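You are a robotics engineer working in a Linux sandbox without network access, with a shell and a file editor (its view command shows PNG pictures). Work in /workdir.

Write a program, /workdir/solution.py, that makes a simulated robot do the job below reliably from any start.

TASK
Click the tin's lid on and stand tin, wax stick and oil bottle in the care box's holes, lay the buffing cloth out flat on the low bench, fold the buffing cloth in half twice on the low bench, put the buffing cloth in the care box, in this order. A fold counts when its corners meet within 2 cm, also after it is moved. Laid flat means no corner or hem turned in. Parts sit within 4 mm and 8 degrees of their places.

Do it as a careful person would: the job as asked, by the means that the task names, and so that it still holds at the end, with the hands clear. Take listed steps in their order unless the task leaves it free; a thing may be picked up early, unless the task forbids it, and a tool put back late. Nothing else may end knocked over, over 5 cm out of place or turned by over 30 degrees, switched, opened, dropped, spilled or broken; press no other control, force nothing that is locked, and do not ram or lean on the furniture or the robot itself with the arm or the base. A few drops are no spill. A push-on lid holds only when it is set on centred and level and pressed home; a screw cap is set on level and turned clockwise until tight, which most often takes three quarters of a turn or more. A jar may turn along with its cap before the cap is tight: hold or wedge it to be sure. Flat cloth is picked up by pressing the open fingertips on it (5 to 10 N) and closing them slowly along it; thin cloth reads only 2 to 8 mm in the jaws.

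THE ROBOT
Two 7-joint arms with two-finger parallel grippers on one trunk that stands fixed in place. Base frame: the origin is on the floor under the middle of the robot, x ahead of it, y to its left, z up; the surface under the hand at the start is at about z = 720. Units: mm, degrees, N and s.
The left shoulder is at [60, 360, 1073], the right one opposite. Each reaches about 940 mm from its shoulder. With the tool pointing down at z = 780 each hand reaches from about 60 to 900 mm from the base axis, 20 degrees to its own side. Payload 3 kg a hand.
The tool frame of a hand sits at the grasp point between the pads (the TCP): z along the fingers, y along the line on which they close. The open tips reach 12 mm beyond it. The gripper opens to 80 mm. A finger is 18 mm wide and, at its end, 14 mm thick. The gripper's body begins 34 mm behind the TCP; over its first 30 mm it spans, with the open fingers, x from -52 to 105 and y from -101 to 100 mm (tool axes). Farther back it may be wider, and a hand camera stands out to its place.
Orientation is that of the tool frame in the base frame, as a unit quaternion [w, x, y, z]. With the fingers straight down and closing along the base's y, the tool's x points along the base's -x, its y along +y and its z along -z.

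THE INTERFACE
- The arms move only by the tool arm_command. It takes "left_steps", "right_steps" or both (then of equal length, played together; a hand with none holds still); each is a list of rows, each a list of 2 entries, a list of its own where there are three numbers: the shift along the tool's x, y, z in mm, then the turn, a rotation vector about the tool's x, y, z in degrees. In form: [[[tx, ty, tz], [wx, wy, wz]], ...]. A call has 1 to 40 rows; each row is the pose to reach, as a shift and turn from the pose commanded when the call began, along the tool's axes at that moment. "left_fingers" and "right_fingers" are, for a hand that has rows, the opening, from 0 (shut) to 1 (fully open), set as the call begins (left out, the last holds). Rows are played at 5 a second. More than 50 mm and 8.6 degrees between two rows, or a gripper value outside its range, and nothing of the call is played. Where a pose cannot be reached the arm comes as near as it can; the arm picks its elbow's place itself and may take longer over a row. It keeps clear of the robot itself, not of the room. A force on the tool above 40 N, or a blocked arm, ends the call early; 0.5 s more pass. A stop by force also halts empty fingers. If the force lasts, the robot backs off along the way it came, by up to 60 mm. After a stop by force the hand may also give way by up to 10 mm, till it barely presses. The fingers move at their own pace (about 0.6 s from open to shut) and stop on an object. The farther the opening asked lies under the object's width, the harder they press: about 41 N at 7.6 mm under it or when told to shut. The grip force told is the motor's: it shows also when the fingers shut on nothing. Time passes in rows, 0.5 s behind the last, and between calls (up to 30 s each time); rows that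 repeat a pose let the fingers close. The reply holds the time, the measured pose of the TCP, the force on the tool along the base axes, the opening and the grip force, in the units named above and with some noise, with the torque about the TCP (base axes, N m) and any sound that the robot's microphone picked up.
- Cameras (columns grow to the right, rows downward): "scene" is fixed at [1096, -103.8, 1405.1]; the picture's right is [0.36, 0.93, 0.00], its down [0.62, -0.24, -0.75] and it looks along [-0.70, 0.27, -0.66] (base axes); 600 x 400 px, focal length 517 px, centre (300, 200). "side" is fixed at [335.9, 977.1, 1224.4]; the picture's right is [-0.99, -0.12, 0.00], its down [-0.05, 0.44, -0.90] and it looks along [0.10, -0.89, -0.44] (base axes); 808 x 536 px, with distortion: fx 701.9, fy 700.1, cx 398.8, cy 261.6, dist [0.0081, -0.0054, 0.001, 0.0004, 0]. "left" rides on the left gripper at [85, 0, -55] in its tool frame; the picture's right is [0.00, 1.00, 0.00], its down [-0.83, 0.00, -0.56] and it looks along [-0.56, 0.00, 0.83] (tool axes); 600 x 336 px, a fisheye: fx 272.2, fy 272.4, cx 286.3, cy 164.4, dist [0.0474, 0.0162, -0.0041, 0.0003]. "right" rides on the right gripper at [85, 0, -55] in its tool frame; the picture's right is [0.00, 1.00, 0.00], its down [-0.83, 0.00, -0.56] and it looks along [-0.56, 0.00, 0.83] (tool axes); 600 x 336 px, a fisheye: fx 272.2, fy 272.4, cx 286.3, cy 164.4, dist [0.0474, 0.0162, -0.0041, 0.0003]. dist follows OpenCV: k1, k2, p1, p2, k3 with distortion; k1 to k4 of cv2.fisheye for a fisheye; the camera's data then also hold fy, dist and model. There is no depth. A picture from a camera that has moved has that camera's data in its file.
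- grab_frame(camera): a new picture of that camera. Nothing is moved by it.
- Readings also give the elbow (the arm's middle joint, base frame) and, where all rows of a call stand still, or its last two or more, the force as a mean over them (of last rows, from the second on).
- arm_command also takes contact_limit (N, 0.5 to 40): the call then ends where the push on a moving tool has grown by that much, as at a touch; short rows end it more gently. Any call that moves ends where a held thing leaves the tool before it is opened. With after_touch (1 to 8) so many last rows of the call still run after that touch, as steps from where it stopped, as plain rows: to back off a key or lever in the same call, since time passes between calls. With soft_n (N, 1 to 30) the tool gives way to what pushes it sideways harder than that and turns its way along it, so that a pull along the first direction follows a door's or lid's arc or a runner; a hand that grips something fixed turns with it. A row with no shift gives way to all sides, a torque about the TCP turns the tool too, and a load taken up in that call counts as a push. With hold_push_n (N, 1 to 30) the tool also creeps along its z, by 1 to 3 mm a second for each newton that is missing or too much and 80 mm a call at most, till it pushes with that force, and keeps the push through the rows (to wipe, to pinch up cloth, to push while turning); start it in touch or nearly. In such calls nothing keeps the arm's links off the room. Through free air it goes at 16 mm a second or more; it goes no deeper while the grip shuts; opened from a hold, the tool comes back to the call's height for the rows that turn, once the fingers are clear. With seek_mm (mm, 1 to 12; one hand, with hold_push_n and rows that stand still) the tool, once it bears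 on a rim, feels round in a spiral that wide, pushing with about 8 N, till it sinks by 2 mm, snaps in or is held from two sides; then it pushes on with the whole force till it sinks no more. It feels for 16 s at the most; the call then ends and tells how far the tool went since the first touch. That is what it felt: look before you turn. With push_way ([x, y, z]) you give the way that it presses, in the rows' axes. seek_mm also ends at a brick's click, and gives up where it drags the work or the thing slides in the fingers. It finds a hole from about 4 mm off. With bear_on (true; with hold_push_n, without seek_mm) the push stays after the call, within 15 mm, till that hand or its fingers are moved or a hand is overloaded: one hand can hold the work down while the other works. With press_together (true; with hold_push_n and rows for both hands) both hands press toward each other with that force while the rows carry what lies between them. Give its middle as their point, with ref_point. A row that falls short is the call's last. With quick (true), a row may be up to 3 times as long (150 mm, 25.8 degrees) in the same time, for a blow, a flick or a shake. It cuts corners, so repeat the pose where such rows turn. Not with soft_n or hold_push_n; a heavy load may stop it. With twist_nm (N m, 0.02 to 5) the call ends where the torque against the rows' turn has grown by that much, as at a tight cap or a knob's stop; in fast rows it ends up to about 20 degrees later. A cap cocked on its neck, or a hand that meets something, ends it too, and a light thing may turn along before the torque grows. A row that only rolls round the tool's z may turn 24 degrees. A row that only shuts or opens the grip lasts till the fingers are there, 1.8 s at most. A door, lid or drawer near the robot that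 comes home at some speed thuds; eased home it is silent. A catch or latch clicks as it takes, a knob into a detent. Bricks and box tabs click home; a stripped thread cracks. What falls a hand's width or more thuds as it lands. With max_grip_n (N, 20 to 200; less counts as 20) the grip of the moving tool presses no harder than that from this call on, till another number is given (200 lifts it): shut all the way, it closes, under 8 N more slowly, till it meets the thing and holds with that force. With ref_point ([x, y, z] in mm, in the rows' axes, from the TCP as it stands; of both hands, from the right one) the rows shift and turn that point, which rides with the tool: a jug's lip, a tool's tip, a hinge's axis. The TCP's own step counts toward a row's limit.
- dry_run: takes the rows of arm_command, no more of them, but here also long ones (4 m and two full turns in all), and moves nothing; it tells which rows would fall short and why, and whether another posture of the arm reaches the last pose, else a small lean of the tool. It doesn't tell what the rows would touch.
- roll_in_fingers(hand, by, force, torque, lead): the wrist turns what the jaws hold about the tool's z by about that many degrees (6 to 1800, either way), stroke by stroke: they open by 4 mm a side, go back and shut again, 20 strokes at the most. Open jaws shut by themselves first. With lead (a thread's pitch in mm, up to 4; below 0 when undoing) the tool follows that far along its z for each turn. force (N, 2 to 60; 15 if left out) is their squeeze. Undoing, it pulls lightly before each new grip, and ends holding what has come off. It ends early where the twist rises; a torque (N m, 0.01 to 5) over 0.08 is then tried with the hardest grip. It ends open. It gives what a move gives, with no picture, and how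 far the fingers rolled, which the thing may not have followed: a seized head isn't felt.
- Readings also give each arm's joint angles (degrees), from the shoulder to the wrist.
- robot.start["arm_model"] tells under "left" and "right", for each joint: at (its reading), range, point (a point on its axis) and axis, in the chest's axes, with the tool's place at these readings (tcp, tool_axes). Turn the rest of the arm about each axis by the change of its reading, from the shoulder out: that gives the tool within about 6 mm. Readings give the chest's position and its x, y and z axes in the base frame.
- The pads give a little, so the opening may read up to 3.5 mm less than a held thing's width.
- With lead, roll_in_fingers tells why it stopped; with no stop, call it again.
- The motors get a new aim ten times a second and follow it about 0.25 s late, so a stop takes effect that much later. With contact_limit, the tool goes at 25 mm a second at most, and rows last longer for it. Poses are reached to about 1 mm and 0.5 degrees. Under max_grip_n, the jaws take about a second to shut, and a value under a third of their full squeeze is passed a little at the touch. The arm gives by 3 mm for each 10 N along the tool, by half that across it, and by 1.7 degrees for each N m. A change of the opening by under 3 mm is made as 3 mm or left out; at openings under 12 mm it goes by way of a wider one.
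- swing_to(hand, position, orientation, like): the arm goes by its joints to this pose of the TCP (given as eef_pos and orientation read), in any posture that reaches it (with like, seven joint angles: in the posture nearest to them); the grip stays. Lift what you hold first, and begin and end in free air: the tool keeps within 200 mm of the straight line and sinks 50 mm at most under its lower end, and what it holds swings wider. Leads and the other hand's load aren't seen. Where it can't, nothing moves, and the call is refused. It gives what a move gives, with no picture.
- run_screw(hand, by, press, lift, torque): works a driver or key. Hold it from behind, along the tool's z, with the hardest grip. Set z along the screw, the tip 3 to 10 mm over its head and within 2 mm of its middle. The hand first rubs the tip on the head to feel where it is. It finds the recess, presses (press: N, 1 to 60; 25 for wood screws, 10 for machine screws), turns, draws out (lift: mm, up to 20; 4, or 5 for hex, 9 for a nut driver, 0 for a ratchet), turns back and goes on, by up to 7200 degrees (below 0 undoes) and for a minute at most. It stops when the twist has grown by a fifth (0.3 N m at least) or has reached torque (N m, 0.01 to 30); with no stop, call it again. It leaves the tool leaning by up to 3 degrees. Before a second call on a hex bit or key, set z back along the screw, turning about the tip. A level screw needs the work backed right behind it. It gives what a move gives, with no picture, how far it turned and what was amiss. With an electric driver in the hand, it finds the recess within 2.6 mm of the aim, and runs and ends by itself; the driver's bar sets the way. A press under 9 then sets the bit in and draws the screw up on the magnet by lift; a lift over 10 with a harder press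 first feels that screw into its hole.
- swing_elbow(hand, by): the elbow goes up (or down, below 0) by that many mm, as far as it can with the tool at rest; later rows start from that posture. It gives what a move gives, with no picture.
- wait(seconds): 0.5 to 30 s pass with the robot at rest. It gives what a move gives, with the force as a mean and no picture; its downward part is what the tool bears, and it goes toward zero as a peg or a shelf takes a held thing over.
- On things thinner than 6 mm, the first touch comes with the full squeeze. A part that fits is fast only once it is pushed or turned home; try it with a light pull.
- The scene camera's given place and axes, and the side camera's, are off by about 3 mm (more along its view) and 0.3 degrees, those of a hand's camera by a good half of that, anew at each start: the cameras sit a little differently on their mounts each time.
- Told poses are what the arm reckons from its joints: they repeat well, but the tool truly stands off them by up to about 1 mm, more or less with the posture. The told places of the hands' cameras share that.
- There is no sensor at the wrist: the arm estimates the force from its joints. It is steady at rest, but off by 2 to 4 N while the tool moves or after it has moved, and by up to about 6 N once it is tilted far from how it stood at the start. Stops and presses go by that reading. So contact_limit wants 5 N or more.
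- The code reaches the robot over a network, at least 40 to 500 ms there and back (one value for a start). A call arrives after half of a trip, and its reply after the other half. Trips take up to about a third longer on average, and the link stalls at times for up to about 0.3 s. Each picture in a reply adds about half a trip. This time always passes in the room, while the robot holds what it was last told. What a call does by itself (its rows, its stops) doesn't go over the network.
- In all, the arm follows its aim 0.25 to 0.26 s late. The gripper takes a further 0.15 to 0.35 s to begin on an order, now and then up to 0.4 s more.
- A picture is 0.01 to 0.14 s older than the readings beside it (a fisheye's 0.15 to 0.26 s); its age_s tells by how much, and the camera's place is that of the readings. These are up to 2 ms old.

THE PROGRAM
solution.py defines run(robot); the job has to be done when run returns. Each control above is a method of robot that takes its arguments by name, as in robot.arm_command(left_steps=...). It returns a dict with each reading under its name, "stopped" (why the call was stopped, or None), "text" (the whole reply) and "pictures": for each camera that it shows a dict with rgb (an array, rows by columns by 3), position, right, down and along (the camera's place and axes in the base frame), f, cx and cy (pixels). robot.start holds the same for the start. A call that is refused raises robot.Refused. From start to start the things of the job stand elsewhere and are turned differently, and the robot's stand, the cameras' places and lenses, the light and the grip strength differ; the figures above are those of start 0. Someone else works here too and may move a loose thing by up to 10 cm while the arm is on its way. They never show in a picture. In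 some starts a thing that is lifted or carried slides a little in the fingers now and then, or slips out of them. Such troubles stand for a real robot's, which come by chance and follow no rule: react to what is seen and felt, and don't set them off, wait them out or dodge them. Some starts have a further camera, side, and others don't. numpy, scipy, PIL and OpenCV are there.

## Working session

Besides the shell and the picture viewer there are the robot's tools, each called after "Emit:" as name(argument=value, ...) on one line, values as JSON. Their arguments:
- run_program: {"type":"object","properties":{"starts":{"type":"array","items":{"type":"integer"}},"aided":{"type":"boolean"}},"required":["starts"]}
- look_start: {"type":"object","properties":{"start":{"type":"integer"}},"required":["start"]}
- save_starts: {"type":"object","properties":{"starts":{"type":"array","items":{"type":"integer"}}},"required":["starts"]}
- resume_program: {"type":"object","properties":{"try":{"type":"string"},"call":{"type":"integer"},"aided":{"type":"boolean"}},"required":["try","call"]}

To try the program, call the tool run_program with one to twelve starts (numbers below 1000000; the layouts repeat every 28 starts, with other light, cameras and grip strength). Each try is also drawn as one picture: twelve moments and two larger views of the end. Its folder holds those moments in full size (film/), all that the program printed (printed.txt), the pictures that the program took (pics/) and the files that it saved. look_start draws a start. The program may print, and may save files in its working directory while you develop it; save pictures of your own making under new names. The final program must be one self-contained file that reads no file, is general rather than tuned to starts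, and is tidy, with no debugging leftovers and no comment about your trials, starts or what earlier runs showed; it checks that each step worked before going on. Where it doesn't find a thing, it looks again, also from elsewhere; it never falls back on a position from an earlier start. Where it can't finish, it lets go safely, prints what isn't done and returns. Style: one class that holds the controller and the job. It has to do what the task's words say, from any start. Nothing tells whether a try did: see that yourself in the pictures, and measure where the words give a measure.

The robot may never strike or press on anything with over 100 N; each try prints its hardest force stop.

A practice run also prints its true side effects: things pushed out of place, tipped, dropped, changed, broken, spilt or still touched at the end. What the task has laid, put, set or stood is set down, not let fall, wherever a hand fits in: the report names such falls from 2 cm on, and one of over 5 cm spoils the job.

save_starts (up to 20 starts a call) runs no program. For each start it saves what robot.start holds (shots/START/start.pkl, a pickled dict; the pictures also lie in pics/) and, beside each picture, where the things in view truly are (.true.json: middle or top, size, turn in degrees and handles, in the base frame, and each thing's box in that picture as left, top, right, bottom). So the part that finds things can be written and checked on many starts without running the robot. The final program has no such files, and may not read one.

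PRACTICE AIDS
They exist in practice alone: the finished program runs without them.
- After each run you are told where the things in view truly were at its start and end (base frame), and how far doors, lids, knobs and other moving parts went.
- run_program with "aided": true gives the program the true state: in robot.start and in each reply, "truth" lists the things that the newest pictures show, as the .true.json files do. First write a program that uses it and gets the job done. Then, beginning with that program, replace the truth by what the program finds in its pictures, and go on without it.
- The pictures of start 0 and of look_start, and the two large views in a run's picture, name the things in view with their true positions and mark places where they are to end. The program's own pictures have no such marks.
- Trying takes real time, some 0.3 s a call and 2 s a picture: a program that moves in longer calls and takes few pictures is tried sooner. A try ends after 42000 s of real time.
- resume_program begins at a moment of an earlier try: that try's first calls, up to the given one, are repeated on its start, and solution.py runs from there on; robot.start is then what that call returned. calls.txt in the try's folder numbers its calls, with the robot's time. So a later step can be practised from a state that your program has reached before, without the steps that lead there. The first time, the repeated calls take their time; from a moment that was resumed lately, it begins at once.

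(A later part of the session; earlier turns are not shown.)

```bash
cd /workdir && ls && ls dev src 2>/dev/null | head -150 && wc -l src/* dev/*.sh
```

```text
__pycache__
dev
pics
runs
shots
solution.py
src
src_bak_014
src_bak_015
src_bak_020
src_bak_021
src_bak_022
src_bak_039
src_bak_054
start0
dev:
apex.py
base0.py
base1.py
boxtrack.py
build.sh
c1.py
c2.py
c3.py
c4.py
c5.py
c6.py
c7.py
calib.py
calib2.py
cam.py
ck.py
crop.py
cur.py
cz.py
d_see_old.py
e1.py
e2.py
e3.py
e4.py
e5.py
e6.py
e7.py
e8.py
e9.py
errs.py
f1.txt
f1bad.py
f1stat.py
f2.txt
f3.py
fake.py
fake2.py
fake3.py
firstout.py
gather.py
grips.py
hang.py
k2.py
k3.py
k4.py
kin.py
known.py
lg.sh
lib.py
m.png
m1.png
main.py
mont.py
names.py
ov.py
pin.py
plan.py
presses.py
r1.py
rawm.py
scene_0.png
scene_1.png
scene_2.png
seq.py
sheets.py
show.py
sol021.py
spot_old.txt
src_009
src_069
src_072
src_077
stack.py
state.py
story.sh
summ.py
sv.py
t1.py
t2.py
t3.py
t4.py
t_conf.py
t_f2.py
t_gap.py
t_load.py
t_pack.py
t_reach.py
t_spot.py
t_stack.py
t_wax.py
tangle.py
tipgeo.py
tmp
tmp2
touch.py
train.py
unc.py
v1.py
v2.py
v3.py
v4.py
v5.py
w1.py
w2.py
x1.py
x1_old.py
x2.py
xb.sh
xr.sh
xv.py
zoom.py

src:
a_head.py
b_colours.py
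c_geom.py
c_geom2.py
d_see.py
e_sheet.py
f_ctl.py
g_rigid.py
h_cloth.py
i_job.py
z_dev.py
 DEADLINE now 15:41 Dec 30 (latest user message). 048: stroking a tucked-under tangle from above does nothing
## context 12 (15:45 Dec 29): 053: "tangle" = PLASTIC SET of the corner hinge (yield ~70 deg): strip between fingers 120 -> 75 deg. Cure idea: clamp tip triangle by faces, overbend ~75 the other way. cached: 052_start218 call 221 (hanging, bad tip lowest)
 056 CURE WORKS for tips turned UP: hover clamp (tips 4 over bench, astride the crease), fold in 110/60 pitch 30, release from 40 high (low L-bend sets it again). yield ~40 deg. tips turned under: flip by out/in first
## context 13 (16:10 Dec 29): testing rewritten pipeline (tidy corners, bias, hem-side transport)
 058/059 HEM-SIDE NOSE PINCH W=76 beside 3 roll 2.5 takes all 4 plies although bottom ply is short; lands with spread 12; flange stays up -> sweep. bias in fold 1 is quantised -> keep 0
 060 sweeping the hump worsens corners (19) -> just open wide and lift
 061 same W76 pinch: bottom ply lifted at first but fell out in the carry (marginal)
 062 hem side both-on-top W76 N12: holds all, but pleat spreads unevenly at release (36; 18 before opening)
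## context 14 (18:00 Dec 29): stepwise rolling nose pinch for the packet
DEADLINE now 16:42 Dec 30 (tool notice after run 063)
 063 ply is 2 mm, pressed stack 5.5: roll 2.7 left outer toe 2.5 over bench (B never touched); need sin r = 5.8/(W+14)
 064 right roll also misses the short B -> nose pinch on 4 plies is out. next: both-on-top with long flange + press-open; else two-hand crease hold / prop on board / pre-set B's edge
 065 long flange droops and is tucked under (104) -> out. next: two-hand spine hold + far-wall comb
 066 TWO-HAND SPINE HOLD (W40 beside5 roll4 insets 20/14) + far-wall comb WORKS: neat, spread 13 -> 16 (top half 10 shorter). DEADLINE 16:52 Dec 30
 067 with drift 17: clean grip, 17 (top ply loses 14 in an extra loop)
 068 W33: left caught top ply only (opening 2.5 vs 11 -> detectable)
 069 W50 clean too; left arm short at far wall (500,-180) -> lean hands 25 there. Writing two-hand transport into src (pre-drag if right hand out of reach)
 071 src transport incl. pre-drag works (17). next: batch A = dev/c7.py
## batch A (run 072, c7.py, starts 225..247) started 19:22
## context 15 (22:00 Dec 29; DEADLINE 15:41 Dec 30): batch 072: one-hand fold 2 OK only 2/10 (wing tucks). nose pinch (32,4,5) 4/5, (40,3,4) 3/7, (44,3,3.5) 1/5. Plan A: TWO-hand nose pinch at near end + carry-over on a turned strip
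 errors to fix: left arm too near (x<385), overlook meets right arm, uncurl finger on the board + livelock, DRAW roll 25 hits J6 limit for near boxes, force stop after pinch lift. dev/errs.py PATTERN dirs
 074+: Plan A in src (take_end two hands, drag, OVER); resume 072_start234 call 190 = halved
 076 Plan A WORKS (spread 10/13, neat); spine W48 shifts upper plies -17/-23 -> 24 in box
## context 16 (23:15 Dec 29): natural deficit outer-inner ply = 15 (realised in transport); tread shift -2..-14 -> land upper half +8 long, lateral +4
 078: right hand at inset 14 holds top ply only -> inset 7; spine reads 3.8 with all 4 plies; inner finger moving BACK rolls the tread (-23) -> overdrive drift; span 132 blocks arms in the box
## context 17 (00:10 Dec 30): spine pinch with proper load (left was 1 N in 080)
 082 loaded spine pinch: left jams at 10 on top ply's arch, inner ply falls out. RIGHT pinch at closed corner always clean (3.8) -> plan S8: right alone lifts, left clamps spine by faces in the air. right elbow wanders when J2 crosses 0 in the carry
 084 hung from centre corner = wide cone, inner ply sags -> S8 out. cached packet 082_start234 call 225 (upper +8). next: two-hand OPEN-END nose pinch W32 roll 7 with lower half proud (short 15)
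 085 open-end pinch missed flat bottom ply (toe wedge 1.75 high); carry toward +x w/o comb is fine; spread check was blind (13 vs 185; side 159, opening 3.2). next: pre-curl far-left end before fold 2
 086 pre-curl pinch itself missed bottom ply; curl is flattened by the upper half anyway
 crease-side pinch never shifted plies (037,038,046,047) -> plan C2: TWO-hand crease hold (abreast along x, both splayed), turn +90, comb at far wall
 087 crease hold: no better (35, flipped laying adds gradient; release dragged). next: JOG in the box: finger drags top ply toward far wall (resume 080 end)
   66 src/a_head.py
    4 src/b_colours.py
   56 src/c_geom.py
   54 src/c_geom2.py
  249 src/d_see.py
  119 src/e_sheet.py
  180 src/f_ctl.py
  347 src/g_rigid.py
  624 src/h_cloth.py
   52 src/i_job.py
   55 src/z_dev.py
    3 dev/build.sh
    3 dev/lg.sh
    2 dev/story.sh
    3 dev/xb.sh
    2 dev/xr.sh
 1819 total
```

```bash
cd /workdir && cat src/a_head.py src/c_geom.py src/c_geom2.py src/f_ctl.py && cut -c1-200 src/b_colours.py
```

```text
"""Packs a wood care box: lid on the tin; tin, wax stick and oil bottle into their holes;
the buffing cloth laid flat, folded twice and put in. Units: mm, degrees, N; base frame."""
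from functools import lru_cache
from types import SimpleNamespace

import cv2
import numpy as np
from scipy.optimize import minimize
from scipy.spatial.transform import Rotation

UP = np.array([0.0, 0.0, 1.0])
SHOULDER = {'left': np.array([60.0, 360.0]), 'right': np.array([60.0, -360.0])}
PARKING = {'left': np.array([500.0, 360.0, 1100.0]), 'right': np.array([400.0, -600.0, 1100.0])}
CAMERA_AT = np.array([85.0, 0.0, -55.0])
CAMERA_ALONG = np.array([-0.5616, 0.0, 0.8275])

# Heights of the bench, the board and the parts of the box.
BENCH, BOARD, FLOOR, INSERT, RIM = 720.0, 737.0, 743.0, 761.0, 777.0

# Holes in the box's own frame: x, y and half the width.
HOLES = {'tin': (-65.5, 116.0, 27.8), 'stick': (9.8, 116.0, 11.3), 'bottle': (72.0, 116.0, 19.4)}

# Outlines from the middle of the foot to the middle of the top: radius, height and colour up to there.
PROFILES = {
    'lid': [(27.5, 0, 'green'), (27.5, 11, 'green'), (0, 12, 'green')],
    'bottle': [(18, 0, 'glass'), (18, 18, 'glass'), (18, 53, 'grey'), (18, 65, 'glass'), (15, 72, 'glass'),
               (9.5, 77, 'glass'), (9.5, 92, 'cap'), (0, 92, 'cap')],
    'open tin': [(26, 0, 'mirror'), (26, 3, 'grey'), (26, 22, 'green'), (26, 34, 'grey'), (24, 34, 'grey'),
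                 (0, 34, 'polish')],
    'tin': [(26, 0, 'mirror'), (26, 3, 'grey'), (26, 22, 'green'), (26, 26, 'grey'), (27.5, 26, 'green'),
            (27.5, 37, 'green'), (0, 38, 'green')],
    'stick': [(10, 0, 'wax'), (10, 23, 'wax'), (10, 50, 'grey'), (10, 57, 'wax'), (7.5, 62, 'wax'), (0, 62, 'wax')],
}
TELLTALES = {'lid': ('green',), 'bottle': ('glass',), 'open tin': ('polish', 'green'), 'tin': ('green',),
             'stick': ('wax',)}

# How high over a thing's foot the grasp point goes.
GRIP_HEIGHT = {'lid': 15, 'bottle': 65, 'open tin': 26, 'tin': 41, 'stick': 54}

# Side of the square cloth, how far inside a hem the middle of a pinching finger goes, and how much a pinch gathers.
CLOTH, INSET, PLEAT = 350.0, 14.0, 40.0

# A corner of the cloth is sharp if it ends no farther than this from where its hems meet.
SHARP = 5.5

# The edge of a ply is a step in the logarithm of the brightness of at least so much.
EDGE = 0.055

# The way down for the cloth that hangs doubled: height over its end, and distance to it.
DOUBLED = [(162, 300), (138, 200), (113, 122), (85, 66), (57, 30), (28, 8), (0, 0)]

# The way of one end of the halved cloth down onto the other: height, distance to go, and the hands' roll.
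OVER = [(160, 182, -9), (152, 145, -4), (72, 62, 0)]

# How far apart the hands hold the spine of the twice folded cloth, and its way into the box: x and z there, and roll.
SPAN = 140.0
DRAW = [(138, 1010, 25), (138, 882, 25), (100, 862, 22), (50, 834, 14), (10, 803, 8), (-28, 778, 3), (-47, 760, 0), (-53, 751, 0)]

# What the jaws read at the least on an end of two plies, and on a spine of four.
TWO_PLIES, FOUR_PLIES = 2.05, 3.1

# The way down for the open cloth, level at first so that its hem trails from the first touch.
SWEEP = [(291, 290), (250, 190), (200, 115), (150, 62), (100, 28), (50, 8), (0, 0)]

# After so many seconds the cloth is not begun anew.
PATIENCE = 4200


def unit(v):
    return np.asarray(v, float) / np.linalg.norm(v)


def turn(axis, degrees):
    return Rotation.from_rotvec(unit(axis) * degrees, degrees=True).as_matrix()


def heading(degrees):
    return np.array([np.cos(np.radians(degrees)), np.sin(np.radians(degrees)), 0.0])


def azimuth(v):
    return np.degrees(np.arctan2(v[1], v[0]))


def wrap(degrees, period=360):
    return (degrees + period / 2) % period - period / 2


def angle_between(a, b):
    return np.degrees(Rotation.from_matrix(a.T @ b).magnitude())


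def at(xy, z):
    return np.array([xy[0], xy[1], z], float)


def tool(camera_side, lean=0.0, toward=None):
    """Fingers down with the camera toward an azimuth; the tips then lean toward another (default: the same)."""
    down = np.column_stack([heading(camera_side), heading(camera_side - 90), -UP])
    return turn(heading((camera_side if toward is None else toward) - 90), lean) @ down


def project(picture, points):
    """Pixels (column, row) of points in a hand camera's fisheye picture."""
    axes = np.array([picture['right'], picture['down'], picture['along']], np.float32)
    c = (points - picture['position']).astype(np.float32) @ axes.T
    r = np.hypot(c[..., 0], c[..., 1]) + 1e-6
    t = np.arctan2(r, c[..., 2])
    k1, k2, k3, k4 = (float(k) for k in picture['dist'])
    t2 = t * t
    s = t * (1 + t2 * (k1 + t2 * (k2 + t2 * (k3 + t2 * k4)))) / r
    return np.stack([picture['cx'] + picture['f'] * c[..., 0] * s, picture['cy'] + picture['fy'] * c[..., 1] * s], -1)


def sample(image, pixels):
    return cv2.remap(image, pixels.astype(np.float32), None, cv2.INTER_LINEAR)


def grid(low, high, z, step):
    """Points of a level plane; rows run along x and columns along y."""
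    x, y = np.meshgrid(np.arange(low[0], high[0], step), np.arange(low[1], high[1], step), indexing='ij')
    return np.stack([x, y, np.full(x.shape, float(z))], -1)


def twist(hand, position, axes):
    """Splits a tool's turn into its lean (a rotation vector) and its camera's azimuth, unwound as the wrist needs."""
    normal = np.cross(-UP, axes[:, 2])
    lean = normal / max(np.linalg.norm(normal), 1e-9) * np.degrees(np.arccos(np.clip(-axes[2, 2], -1, 1)))
    side = azimuth(Rotation.from_rotvec(-lean, degrees=True).apply(axes[:, 0]))
    middle = wrist_middle(hand, position)
    return lean, middle + wrap(side - middle)


def wrist_middle(hand, position):
    """The camera's azimuth with the last joint in the middle of its range."""
    return azimuth(position[:2] - SHOULDER[hand]) + (135 if hand == 'left' else 225)


def extension(hand, pose):
    """How far the wrist stands from the shoulder; the arm works well from about 230 to 710 mm."""
    back = pose[0] - 207 * pose[1][:, 2] - at(SHOULDER[hand], 1073)
    along = back @ pose[1][:, 2]
    return np.hypot(along, np.linalg.norm(back - along * pose[1][:, 2]) - 88)


def at_ease(hand, pose):
    return 230 < extension(hand, pose) < 712 and abs(twist(hand, *pose)[1] - wrist_middle(hand, pose[0])) < 150


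def rows_needed(hand, start, end, step, pace):
    (lean0, side0), (lean1, side1) = twist(hand, *start), twist(hand, *end)
    degrees = np.linalg.norm(lean1 - lean0) + abs(side1 - side0)
    return max(1, int(np.ceil(max(np.linalg.norm(end[0] - start[0]) / step, degrees / pace))))


def between(hand, start, end, count):
    (lean0, side0), (lean1, side1) = twist(hand, *start), twist(hand, *end)
    return [(start[0] + t * (end[0] - start[0]),
             Rotation.from_rotvec(lean0 + t * (lean1 - lean0), degrees=True).as_matrix()
             @ tool(side0 + t * (side1 - side0))) for t in np.arange(1, count + 1) / count]


def raised(pose, by):
    return pose[0] + by * UP, pose[1]


def hand_gap(pose, opening, points):
    """The least distance between some points and the hand, which is taken as a few boxes."""
    half = opening / 2
    boxes = np.array([[(-23, 0, -100), (23, 101, -34)], [(-52, 0, -84), (-22, 17, -44)],
                      [(72, 0, -85), (112, 22, -47)], [(-55, 0, -280), (55, 55, -100)],
                      [(-9, half, -12), (9, half + 14, 12)], [(-11, half, -34), (11, half + 27, -12)]])
    local = (points - pose[0]) @ pose[1]
    local[:, 1] = abs(local[:, 1])
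    beyond = np.maximum(np.maximum(boxes[:, :1] - local, local - boxes[:, 1:]), 0)
    return np.linalg.norm(beyond, axis=2).min()


class CareBoxJob:
    """The controller of both arms, and the job."""

    def __init__(self, robot):
        self.robot = robot
        self.reading = robot.start
        self.aim = {hand: self.pose(hand) for hand in SHOULDER}
        self.white = {hand: bench_tint(robot.start['pictures'][hand]) for hand in SHOULDER}
        self.camera_error = {hand: np.zeros(2) for hand in SHOULDER}
        self.box = None
        self.bench = None
        self.things = {}
        self.load = None
        self.sounds = ''
        self.lid_on = False

    # ---------------------------------------------------------------- arms and cameras

    @staticmethod
    def attempt(step, /, *arguments, **options):
        """Does a step if it can; tells whether it could."""
        try:
            step(*arguments, **options)
        except RuntimeError as error:
            log('ERROR (attempt)', step.__name__, error)  #D
            return False
        return True

    def pose(self, hand):
        w, x, y, z = self.reading[hand + '_orientation']
        return np.array(self.reading[hand + '_eef_pos'], float), Rotation.from_quat([x, y, z, w]).as_matrix()

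    def opening(self, hand):
        return self.reading[hand + '_opening']

    def rows(self, hand, path):
        position, axes = self.aim[hand]
        return [[((p - position) @ axes).tolist(), Rotation.from_matrix(axes.T @ a).as_rotvec(degrees=True).tolist()]
                for p, a in path]

    def play(self, paths, fingers=None, **options):
        """Plays a list of poses for each hand; tells whether a touch ended it. Any other stop is an error."""
        feeling = 'contact_limit' in options or 'hold_push_n' in options
        for first in range(0, len(next(iter(paths.values()))), 40):
            call = {hand + '_steps': self.rows(hand, path[first:first + 40]) for hand, path in paths.items()}
            call.update({hand + '_fingers': width / 80 for hand, width in (fingers or {}).items()})
            self.reading = self.robot.arm_command(**call, **options)
            self.sounds += str(self.reading.get('heard') or '')
            stopped, short = self.reading['stopped'], any('out of reach' in key for key in self.reading)
            dev_call(self, paths, first, options)  #D
            for hand, path in paths.items():
                (position, axes), (goal, goal_axes) = self.pose(hand), path[first:first + 40][-1]
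                if stopped or feeling or np.linalg.norm(position - goal) > 2:
                    self.aim[hand] = position, axes
                else:
                    self.aim[hand] = goal, goal_axes
            if stopped and 'left the tool' in stopped:
                self.load = None
            elif stopped and feeling:
                return True
            if stopped or short:
                raise RuntimeError(stopped or 'an arm fell short')
        return False

    def move(self, *legs, step=45, pace=8, rest=0, fingers=None, **options):
        """Goes straight through the legs, each of which gives a pose for one hand or both."""
        paths = {hand: [self.aim[hand]] for leg in legs for hand in leg}
        for leg in legs:
            ends = {hand: leg.get(hand, path[-1]) for hand, path in paths.items()}
            count = max(rows_needed(hand, paths[hand][-1], end, step, pace) for hand, end in ends.items())
            for hand, end in ends.items():
                paths[hand] += between(hand, paths[hand][-1], end, count)
        return self.play({hand: path[1:] + path[-1:] * rest for hand, path in paths.items()}, fingers, **options)

    def stay(self, hands, rows, width=None, **options):
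        fingers = None if width is None else {hand: width for hand in hands}
        return self.play({hand: [self.aim[hand]] * rows for hand in hands}, fingers, **options)

    def settle(self, hand, pose, **options):
        """Moves to a pose in free air and takes out what the arm misses it by."""
        self.move({hand: pose}, rest=2, **options)
        if np.linalg.norm(self.pose(hand)[0] - pose[0]) > 0.4:
            self.aim[hand] = self.pose(hand)
            self.move({hand: pose}, rest=1)

    def swing(self, hand, pose):
        """Goes through free air to a pose, and arrives with the elbow up."""
        reach = azimuth(pose[0][:2] - SHOULDER[hand])
        roll = twist(hand, *pose)[1] - 180 - reach
        sign = 1 if hand == 'right' else -1
        x, y, z, w = Rotation.from_matrix(pose[1]).as_quat().tolist()
        try:
            self.reading = self.robot.swing_to(hand=hand, position=pose[0].tolist(), orientation=[w, x, y, z],
                                               like=[float(sign * reach), 20, 0, 110, 0, 60, float(-sign * roll)])
        except self.robot.Refused as refusal:
            raise RuntimeError(str(refusal)) from refusal
        dev_call(self, {hand: [pose]}, 0, {'swing': 1})  #D
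        self.aim[hand] = self.pose(hand)
        if self.reading['stopped']:
            raise RuntimeError(self.reading['stopped'])

    def can_follow(self, hand, poses):
        if not all(at_ease(hand, pose) for pose in poses):
            return False
        path = [self.aim[hand]]
        for pose in poses:
            path += between(hand, path[-1], pose, min(rows_needed(hand, path[-1], pose, 200, 40), 39 // len(poses)))
        reply = self.robot.dry_run(**{hand + '_steps': self.rows(hand, path[1:])})
        dev_dry(self, hand, poses, reply)  #D
        return not any('fall short' in key for key in reply)

    def picture(self, hand):
        reply = self.robot.grab_frame(camera=hand)
        picture = dict(reply['pictures'][hand])
        across, down = self.camera_error[hand]
        picture['position'] = picture['position'] + across * picture['right'] + down * picture['down']
        dev_picture(self, hand, picture, reply)  #D
        load = self.load if self.load and self.load.hand == hand else None
        return prepare(picture, self.white[hand], self.pose(hand), self.opening(hand), load)

    @staticmethod
    def viewpoint(target, distance, side=180, slant=0):
        """The pose from which a hand's camera looks at a point from above, or by a slant from its own side."""
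        axes = tool(side, 34 - slant)
        return target - axes @ (distance * CAMERA_ALONG + CAMERA_AT), axes

    def look(self, hand, pose):
        """A picture from a pose, or from as near to it as the arm comes."""
        try:
            self.move({hand: pose}, rest=2, fingers=None if self.load else {hand: 80})
        except RuntimeError:
            if self.reading['stopped']:
                raise
        return self.picture(hand)

    def overlook(self, target, distance, side=90, hand='left'):
        """A picture of a point from as nearly above as the arm allows."""
        poses = [self.viewpoint(target, distance, side, slant) for slant in range(0, 60, 5)]
        picture = self.look(hand, next((pose for pose in poses if extension(hand, pose) < 680), poses[-1]))
        if abs(self.reading[hand + '_joint angles'][2]) < 45 or self.aim[hand][0][2] < 940 or self.load:
            self.raise_elbows([hand])
        else:
            self.attempt(self.swing, hand, self.aim[hand])
        return picture

    def rise(self, hand, z):
        position, axes = self.aim[hand]
        if position[2] < z - 1:
            away = position[:2] - SHOULDER[hand]
            clear = SHOULDER[hand] + unit(away) * np.clip(np.linalg.norm(away), 400, 720)
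            self.move({hand: (at(position, min(z, max(position[2], 830))), axes)}, {hand: (at(clear, z), axes)})

    def park(self, hand):
        if np.linalg.norm(self.aim[hand][0] - PARKING[hand]) > 10:
            if not self.attempt(self.rise, hand, 950) and self.aim[hand][0][2] < 880:
                self.attempt(self.move, {hand: raised(self.aim[hand], 890 - self.aim[hand][0][2])})
            self.swing(hand, (PARKING[hand], tool(180)))

    def unwind(self, hand):
        """Brings an arm whose elbow has wandered back into a plain posture."""
        joints = self.reading[hand + '_joint angles']
        if max(abs(joints[2]), abs(joints[4])) > 25:
            self.rise(hand, 950)
            position, axes = self.aim[hand]
            away = SHOULDER[hand] + 540 * unit(position[:2] - SHOULDER[hand])
            self.swing(hand, (at(away, 1000), tool(150 if hand == 'left' else 260)))

    def raise_elbows(self, hands=tuple(SHOULDER)):
        """Lifts an elbow that has wandered sideways, with the tool at rest."""
        for hand in hands:
            joints = self.reading[hand + '_joint angles']
            if abs(joints[1]) > 12 and abs(joints[2]) > 30:
                try:
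                    self.reading = self.robot.swing_elbow(hand=hand, by=200)
                except self.robot.Refused:
                    continue
                dev_call(self, {hand: [self.aim[hand]]}, 0, {'elbow': 1})  #D
                self.aim[hand] = self.pose(hand)

# Hue, its tolerance and the least saturation, all measured from the colour of the bench.
COLOURS = {'polish': (-76, 11, 0.3), 'wax': (-58, 11, 0.23), 'glass': (-44, 13, 0.18), 'green': (190, 38, 0.15),
           'cap': (124, 30, 0.13), 'cloth': (143, 16, 0.33)}
```

```bash
cd /workdir && sed -n 1,330p src/h_cloth.py
```

```text
    # ---------------------------------------------------------------- handling the cloth

    def free_edge(self):
        """The y from which on the cloth lies well clear of the board."""
        return max(self.in_box(x, 270, 0)[1] for x in (-135, 135)) + 22

    def see_cloth(self):
        """The outline of the cloth, from high above it."""
        self.unwind('left')
        pictures = []
        for x, y in ((70, 410), (0, 50), (230, 200), (150, 650)):
            pictures.append(self.overlook(self.bench + (x, y, 0), 470))
            try:
                middle = cloth_outline(pictures, self.bench + (130, 350, 0), 600, 3).mean(0)
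                break
            except RuntimeError:
                self.park('right')
        else:
            raise RuntimeError('the cloth was not found')
        if middle[1] < self.aim['right'][0][1] + 480:
            self.park('right')
        middle[2] = terrain(self.box, middle) + 2
        pictures.append(self.overlook(middle - (0, 85, 0), 470))
        return cloth_outline(pictures, middle, 420, 1, middle[2])

    def holds_cloth(self, hand):
        return 0.7 < self.opening(hand) < 20

    @staticmethod
    def reaching(hand, point, side):
        """A hand at a point with its camera to one side, leaning no more than its reach asks.
        Low down it leans only so that both fingertips stay level."""
        toward = azimuth(point[:2] - SHOULDER[hand]) + (180 if extension(hand, (point, tool(side))) < 400 else 0)
        level = toward + wrap(side - toward, 180)
        toward = level + wrap(toward - level) * np.clip((point[2] - 765) / 60, 0, 1)
        for lean in range(0, 25 if point[2] < 765 else 80, 2):
            pose = point, tool(side, lean, toward)
            if (228 if point[2] < RIM else 255) < extension(hand, pose) < 703:
                break
        return pose

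    def line(self, right, span, along=90):
        """Both hands with the cloth between them, the left one so far from the right toward an azimuth."""
        return {'right': self.reaching('right', right, along + 180),
                'left': self.reaching('left', right + span * heading(along), along)}

    def lifted(self, hands, by):
        return {hand: raised(self.aim[hand], by) for hand in hands}

    def press_on(self, poses, width, push=8):
        """Sets the fingertips on the cloth, and presses lightly."""
        self.move({hand: raised(pose, 42) for hand, pose in poses.items()},
                  {hand: raised(pose, 2) for hand, pose in poses.items()}, step=22, fingers=dict.fromkeys(poses, width))
        self.stay(poses, 6, hold_push_n=push)

    def pinch(self, poses, width):
        """Presses the open fingertips on the cloth, shuts them and lifts them a little."""
        self.press_on(poses, width)
        if self.stay(poses, 2, 0, hold_push_n=8):
            self.stay(poses, 2, 0, hold_push_n=8)
        lifted = self.lifted(poses, 18)
        if not self.attempt(self.move, lifted, step=9, fingers=dict.fromkeys(poses, 0)):
            self.move(lifted, step=9, rest=2, fingers=dict.fromkeys(poses, 0))
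        log('    pinched', width, [self.opening(hand) for hand in poses])  #D

    def let_go(self, hands, width, press=False):
        """Opens the fingers and lifts them off. If they press meanwhile, they spread the pleat that they held."""
        if press:
            self.stay(hands, 4, hold_push_n=6)
        try:
            self.stay(hands, 2, width)
        except RuntimeError:
            self.move(self.lifted(hands, 8))
            self.stay(hands, 2, width)
        self.move(self.lifted(hands, 70), step=20)

    def hem_pose(self, hand, hem, along, inset, z):
        """A hand's pose so far along a hem and inside it. The hem is given by the way into the cloth across it,
        the way along it, and one end or both: from that end, or from the middle."""
        inward, onward, ends = hem
        point = np.mean(ends, 0) + along * onward + inset * inward
        point[1] = max(point[1], self.free_edge() - 8)
        return self.reaching(hand, at(point, z), azimuth(-inward))

    def look_at_hems(self, hems):
        """Hovers over the hems, and corrects their ends."""
        self.move({hand: raised(self.hem_pose(hand, hem, 25 * (len(hem[2]) == 1), INSET + 6, BENCH), 108)
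                   for hand, hem in hems.items()}, rest=2, fingers=dict.fromkeys(hems, 60))
        self.raise_elbows()
        for hand, (inward, onward, ends) in hems.items():
            picture = self.picture(hand)
            for k, end in enumerate(ends):
                seen = corner(cloth_outline([picture], end, 75, 1), azimuth((2 * k - 1) * onward - inward))
                off = np.linalg.norm(seen.point - end)
                if off > 45:
                    raise RuntimeError('the cloth is no longer in its place')
                if seen.clean or off > 20:
                    ends[k] = seen.point

    def take_hems(self, hems, along=PLEAT / 2 + 8):
        """Pinches hems, closing along them."""
        for deeper in (0, 4, 8):
            self.look_at_hems(hems)
            self.pinch({hand: self.hem_pose(hand, hem, along, INSET + deeper, BENCH + 14)
                        for hand, hem in hems.items()}, PLEAT)
            hems = {hand: hem for hand, hem in hems.items() if not self.holds_cloth(hand)}
            if not hems:
                return
            self.let_go(hems, PLEAT)
        raise RuntimeError('the cloth cannot be pinched')

    @staticmethod
    def side_hems(corners):
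        across = unit(corners[1] - corners[0] + (corners[2] - corners[3] if len(corners) > 2 else 0))
        onward = np.cross(across, UP)
        return {'right': (across, onward, list(corners[::3])), 'left': (-across, onward, list(corners[1:3]))}

    def take_sides(self, corners, *how):
        """Both hands pinch the cloth's sides: next to the near corners, or in the middle if all four are given.
        Tells how far apart they hold it, and toward which azimuth."""
        self.take_hems(self.side_hems(corners), *how)
        tips = {hand: position + 6 * axes[:, 2] for hand, (position, axes) in self.aim.items()}
        return np.linalg.norm(tips['left'] - tips['right']), azimuth(tips['left'] - tips['right'])

    def lay(self, end, way, path, span, along=90, first=()):
        """Lets the hanging cloth down so that it trails flat behind the hands, which go toward an azimuth
        till the right one is at the given end."""
        legs = []
        for above, before in path:
            point = end + above * UP - before * heading(way)
            inward = heading(way) * np.sign((SHOULDER['right'] - point[:2]) @ heading(way)[:2])
            reach = np.interp(point[2], (760, 850, 950), (835, 885, 912))
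            back = next((d for d in range(0, 400, 3)
                         if np.linalg.norm((point + d * inward)[:2] - SHOULDER['right']) < reach), 0)
            legs.append(self.line(point + back * inward, span, along))
        self.raise_elbows(['left'])
        self.move(*first, legs[0], step=35, rest=2)
        if not all(self.holds_cloth(hand) for hand in SHOULDER):
            raise RuntimeError('the cloth has slipped out')
        self.raise_elbows()
        self.move(*legs[1:], step=25)

    def farthest(self, reach):
        """The right hand's greatest x along the free edge."""
        return SHOULDER['right'][0] + np.sqrt(max(reach ** 2 - (self.free_edge() + INSET - SHOULDER['right'][1]) ** 2, 0))

    def withdraw_right(self):
        position, axes = self.aim['right']
        apart = self.reaching('right', at(position - (0, 40, 0), max(position[2], 900)), azimuth(axes[:, 0]))
        away = at((440, min(self.bench[1] - 190, position[1])), 1040)
        left, turned = self.aim['left']
        aside = max(300 - np.linalg.norm((left - position)[:2]), 0) * unit(at(left - position, 0))
        lifted = {'right': self.reaching('right', at(position, max(position[2], 890)), azimuth(axes[:, 0])),
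                  'left': self.reaching('left', at(left + aside, max(left[2], 890)), azimuth(turned[:, 0]))}
        self.move(lifted, {'right': apart}, {'right': (away, tool(260))})
        self.unwind('right')

    def trail_cloth(self, hand):
        """Lays the cloth down trailing from one hand, so that its lowest corner comes to lie far out."""
        other = 'left' if hand == 'right' else 'right'
        position = self.aim[hand][0]
        self.move({hand: self.reaching(hand, at(position, max(position[2], 980)), azimuth(self.aim[hand][1][:, 0])),
                   other: self.aim[other]}, fingers={other: 80})
        self.raise_elbows()
        if hand == 'right':
            self.move({'left': (at(SHOULDER['left'] + (400, 330), 1150), tool(120))})
        else:
            self.withdraw_right()
        y = self.free_edge() + (40 if hand == 'right' else 170)
        near, far = self.near_end(400)[0], self.farthest(880) - 30
        self.move(*({hand: self.reaching(hand, at((x, y), z), 270 if hand == 'right' else 90)}
                    for x, z in ((far - 60, 1170), (far, 1080), (near + 60, 920), (near, BENCH + 40))), step=35)
        self.let_go([hand], 60)

    def drop_cloth(self):
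        """After a step with the cloth has failed: lays down what is held of it, and frees the hands.
        Tells whether it was laid down trailing."""
        trailed = False
        try:
            self.stay(SHOULDER, 2)
            hand = next((hand for hand in ('right', 'left') if self.holds_cloth(hand)), None)
            if hand and max(position[2] for position, _ in self.aim.values()) > RIM + 20:
                self.trail_cloth(hand)
                trailed = True
            elif min(position[2] for position, _ in self.aim.values()) < RIM + 20:
                self.let_go(list(SHOULDER), 24)
            self.withdraw_right()
        except RuntimeError as error:
            log('ERROR (drop)', error)  #D
            self.free_hands()
        return trailed

    def free_hands(self):
        """Lowers what is held, lets go and parks both arms, whatever has gone wrong."""
        for hand in SHOULDER:
            if self.holds_cloth(hand) and self.aim[hand][0][2] > RIM + 20:
                self.attempt(self.move, {hand: (at(self.aim[hand][0], RIM), self.aim[hand][1])}, contact_limit=8)
            self.attempt(self.stay, [hand], 2, 60)
        for hand in ('right', 'left') * 2:
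            self.attempt(self.park, hand)

    # ---------------------------------------------------------------- laying the cloth flat

    def hang_up(self, outline, handle):
        """The left hand takes the cloth by its edge, as near to a point as it can, and holds it up."""
        poses = []
        if outline[:, 1].min() < self.bench[1] + 200:
            self.park('right')
        for end in sorted(outline[::12], key=lambda point: np.linalg.norm((point - handle)[:2])):
            near = outline[np.linalg.norm(outline - end, axis=1) < 25]
            inward = np.cross(at(np.linalg.svd(near[:, :2] - near[:, :2].mean(0))[2][0], 0), UP)
            if cv2.pointPolygonTest(outline[:, :2].astype(np.float32), (end + 10 * inward)[:2].tolist(), False) < 0:
                inward = -inward
            point = at(end + 18 * inward, terrain(self.box, end + 18 * inward) + 15)
            x, y, _ = point - self.bench
            if x > -160 and y < 690 and 330 < np.linalg.norm(point[:2] - SHOULDER['left']) < 770:
                poses.append((point, tool(120 + wrap(azimuth(inward) - 120, 180))))
        pose = next(filter(None, (self.choose('left', None, poses[k:k + 4], 50, poses[k][0][2] - 15)
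                                  for k in range(0, len(poses), 4))), None)
        if pose is None:
            raise RuntimeError('the left hand cannot get at the cloth')
        log('    handle', handle[:2].round(), 'taken', pose[0][:2].round())  #D
        self.move({'left': (at(pose[0], 900), pose[1])})
        self.pinch({'left': pose}, PLEAT)
        if not self.holds_cloth('left'):
            raise RuntimeError('the cloth was missed')
        top = at((480, 350), 1400)
        self.move({'left': raised(self.aim['left'], 150)},
                  {'left': (top, tool(90)), 'right': self.facing(at(top, 1080), 370)}, rest=2, fingers={'right': 80})
        self.raise_elbows(['left'])

    @staticmethod
    def facing(point, distance):
        """The pose from which the right camera looks level at a point, toward the left."""
        axes = tool(275, 56, 95)
        return point - axes @ (distance * CAMERA_ALONG + CAMERA_AT), axes

    def catch_lowest_corner(self):
        """The right hand takes the lowest tip of the hanging cloth, which is a corner; tells how low it hung."""
        top, picture = self.aim['left'][0], self.picture('right')
        sight = lowest_sight(picture)
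        tip = picture['position'] + sight * np.linalg.norm((top - picture['position'])[:2]) / np.linalg.norm(sight[:2])
        lift = np.clip(985 - tip[2], -120, 60)
        tip = tip + lift * UP
        self.move({'left': raised(self.aim['left'], lift), 'right': self.facing(tip, 250)}, rest=2)
        for _ in range(3):
            pictures = [self.look('right', self.facing(tip + (x, 0, 0), 250)) for x in (0, -90, 90)]
            origins, sights = np.array([p['position'] for p in pictures]), np.array([lowest_sight(p) for p in pictures])
            tip, miss = meeting(origins, sights)
            tip[2] = (origins + sights * np.einsum('ij,ij->i', tip - origins, sights)[:, None])[:, 2].min()
            log('    tip', tip.round(), 'miss %.1f' % miss, dev_tip(tip))  #D
            if np.linalg.norm((tip - top)[:2]) > 160 or tip[2] < 900:
                break
            grip, axes = tip + 13 * UP + 3 * heading(90), tool(270, 90, 90)
            self.move({'right': (grip - 110 * heading(90), axes)}, {'right': (grip, axes)}, step=30)
            self.stay(['right'], 3, 0)
            if self.holds_cloth('right'):
                return np.linalg.norm(self.aim['left'][0] - grip)
            self.move({'right': (grip - 130 * heading(90), axes)}, fingers={'right': 80})
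        raise RuntimeError('the lowest corner of the cloth was not caught')

    def near_end(self, hang):
        """Where the right hand ends when it lays cloth toward the robot: as far out as its reach allows."""
        x = np.clip(self.farthest(912) - hang - 45, self.bench[0] - 135, 480)
        return np.array([x, self.free_edge() + INSET, BENCH + 17])

    def take_next_corner(self, length):
        """Lays the cloth down between both hands, so that a second corner points outward, and takes that."""
        span = length - 15
        along = 90 - np.degrees(np.arccos(min(375 / span, 1)))
        self.lay(self.near_end(330) + 25 * UP, 180, taut(300, 370), span, along)
        self.let_go(['left'], 80)
        held = at(self.aim['right'][0], BENCH + 2)
        middle = held + 200 * heading(along) + 200 * heading(along - 90)
        outline = cloth_outline([self.look('left', self.viewpoint(middle, 420, 90, 20))], middle, 300, 2)
        apex = corner(outline, along - 110)
        log('    apex', apex.point.round(), 'from held %.0f' % np.linalg.norm(held - apex.point), 'length %.0f' % length)  #D
        if not (190 if apex.clean else 220) < np.linalg.norm(held - apex.point) < 390:
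            raise RuntimeError('no neighbouring corner came out')
        hem = unit(held - apex.point)
        self.take_hems({'left': (hem, np.cross(hem, UP), [apex.point])})

    def lay_outward(self):
        """Stretches the held hem and lets the cloth down away from the robot, so that its free corners lie near.
        The far part is left folded back widely, because a wide flap falls open again and a narrow one does not."""
        y = self.free_edge() + INSET + 6
        span = np.clip(np.linalg.norm(self.aim['left'][0] - self.aim['right'][0]) - 15, 240, 285)
        self.move(self.lifted(SHOULDER, 50), self.line(at((460, y), 850), span), step=35)
        self.raise_elbows(['left'])
        self.move(self.line(at((460, y), BENCH + 362), span), step=35, rest=1)
        self.move({'left': (self.aim['left'][0] + (0, 340 - span, 0), self.aim['left'][1])}, step=5, contact_limit=5)
        span = self.aim['left'][0][1] - self.aim['right'][0][1] - 10
        log('    span %.0f' % span)  #D
        self.lay(np.array([np.clip(self.farthest(835), self.bench[0] + 110, 695), y, BENCH + 37]), 0, SWEEP, span)
        self.let_go(list(SHOULDER), 60)

    def lay_inward(self):
        """Lets the cloth down toward the robot, so that it lies flat but for the held hem."""
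        hang, span = CLOTH - PLEAT - 8, CLOTH - 2 * INSET + 2
        self.lay(self.near_end(hang), 180, taut(hang, hang + 45), span, first=[self.lifted(SHOULDER, 90)])
        self.let_go(list(SHOULDER), PLEAT, press=True)

    def smooth(self, corners):
        """Presses on the near corners and draws them out, which pulls the ridges out of the cloth."""
        hems = self.side_hems(corners[:2])
        self.look_at_hems(hems)
        poses = {hand: self.hem_pose(hand, hem, 14, 13, BENCH + 14) for hand, hem in hems.items()}
        point = poses['left'][0]
        if np.linalg.norm(point[:2] - SHOULDER['left']) < 490:
            poses['left'] = point + UP, tool(90, 10, azimuth(SHOULDER['left'] - point[:2]))
        self.stay(SHOULDER, 2, 0)
        self.press_on(poses, 0)
        room = min(self.aim[hand][0][0] for hand in SHOULDER) - self.bench[0] + 180
        pull = np.clip(CLOTH + 8 - sides(corners)[1::2].min(), 0, max(room, 10))
        out = (CLOTH - np.linalg.norm(hems['left'][2][0] - hems['right'][2][0])) / 2 + 4
        log('    smooth pull %.0f out %.0f' % (pull, out))  #D
        self.move({hand: (self.aim[hand][0] - pull * onward - out * inward, self.aim[hand][1])
                   for hand, (inward, onward, _) in hems.items()}, step=6, rest=1, hold_push_n=6)
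        self.move(self.lifted(SHOULDER, 15), step=15)
        self.let_go(list(SHOULDER), 30)

    def uncurl(self, tip):
        """Takes a corner that curls up by its faces, bends it back and lets it fall flat. Tells whether it was caught,
        which it is not if it curls under."""
        crease = at(tip.point - (max(tip.short, 10) + 3) * tip.out, BENCH)
        width = np.clip(2 * tip.short + 24, 44, 80)

        def pose(inside, high, pitch=0):
            return self.leading(crease - inside * tip.out + high * UP, tip.out, pitch, wrist_middle('left', crease))
```

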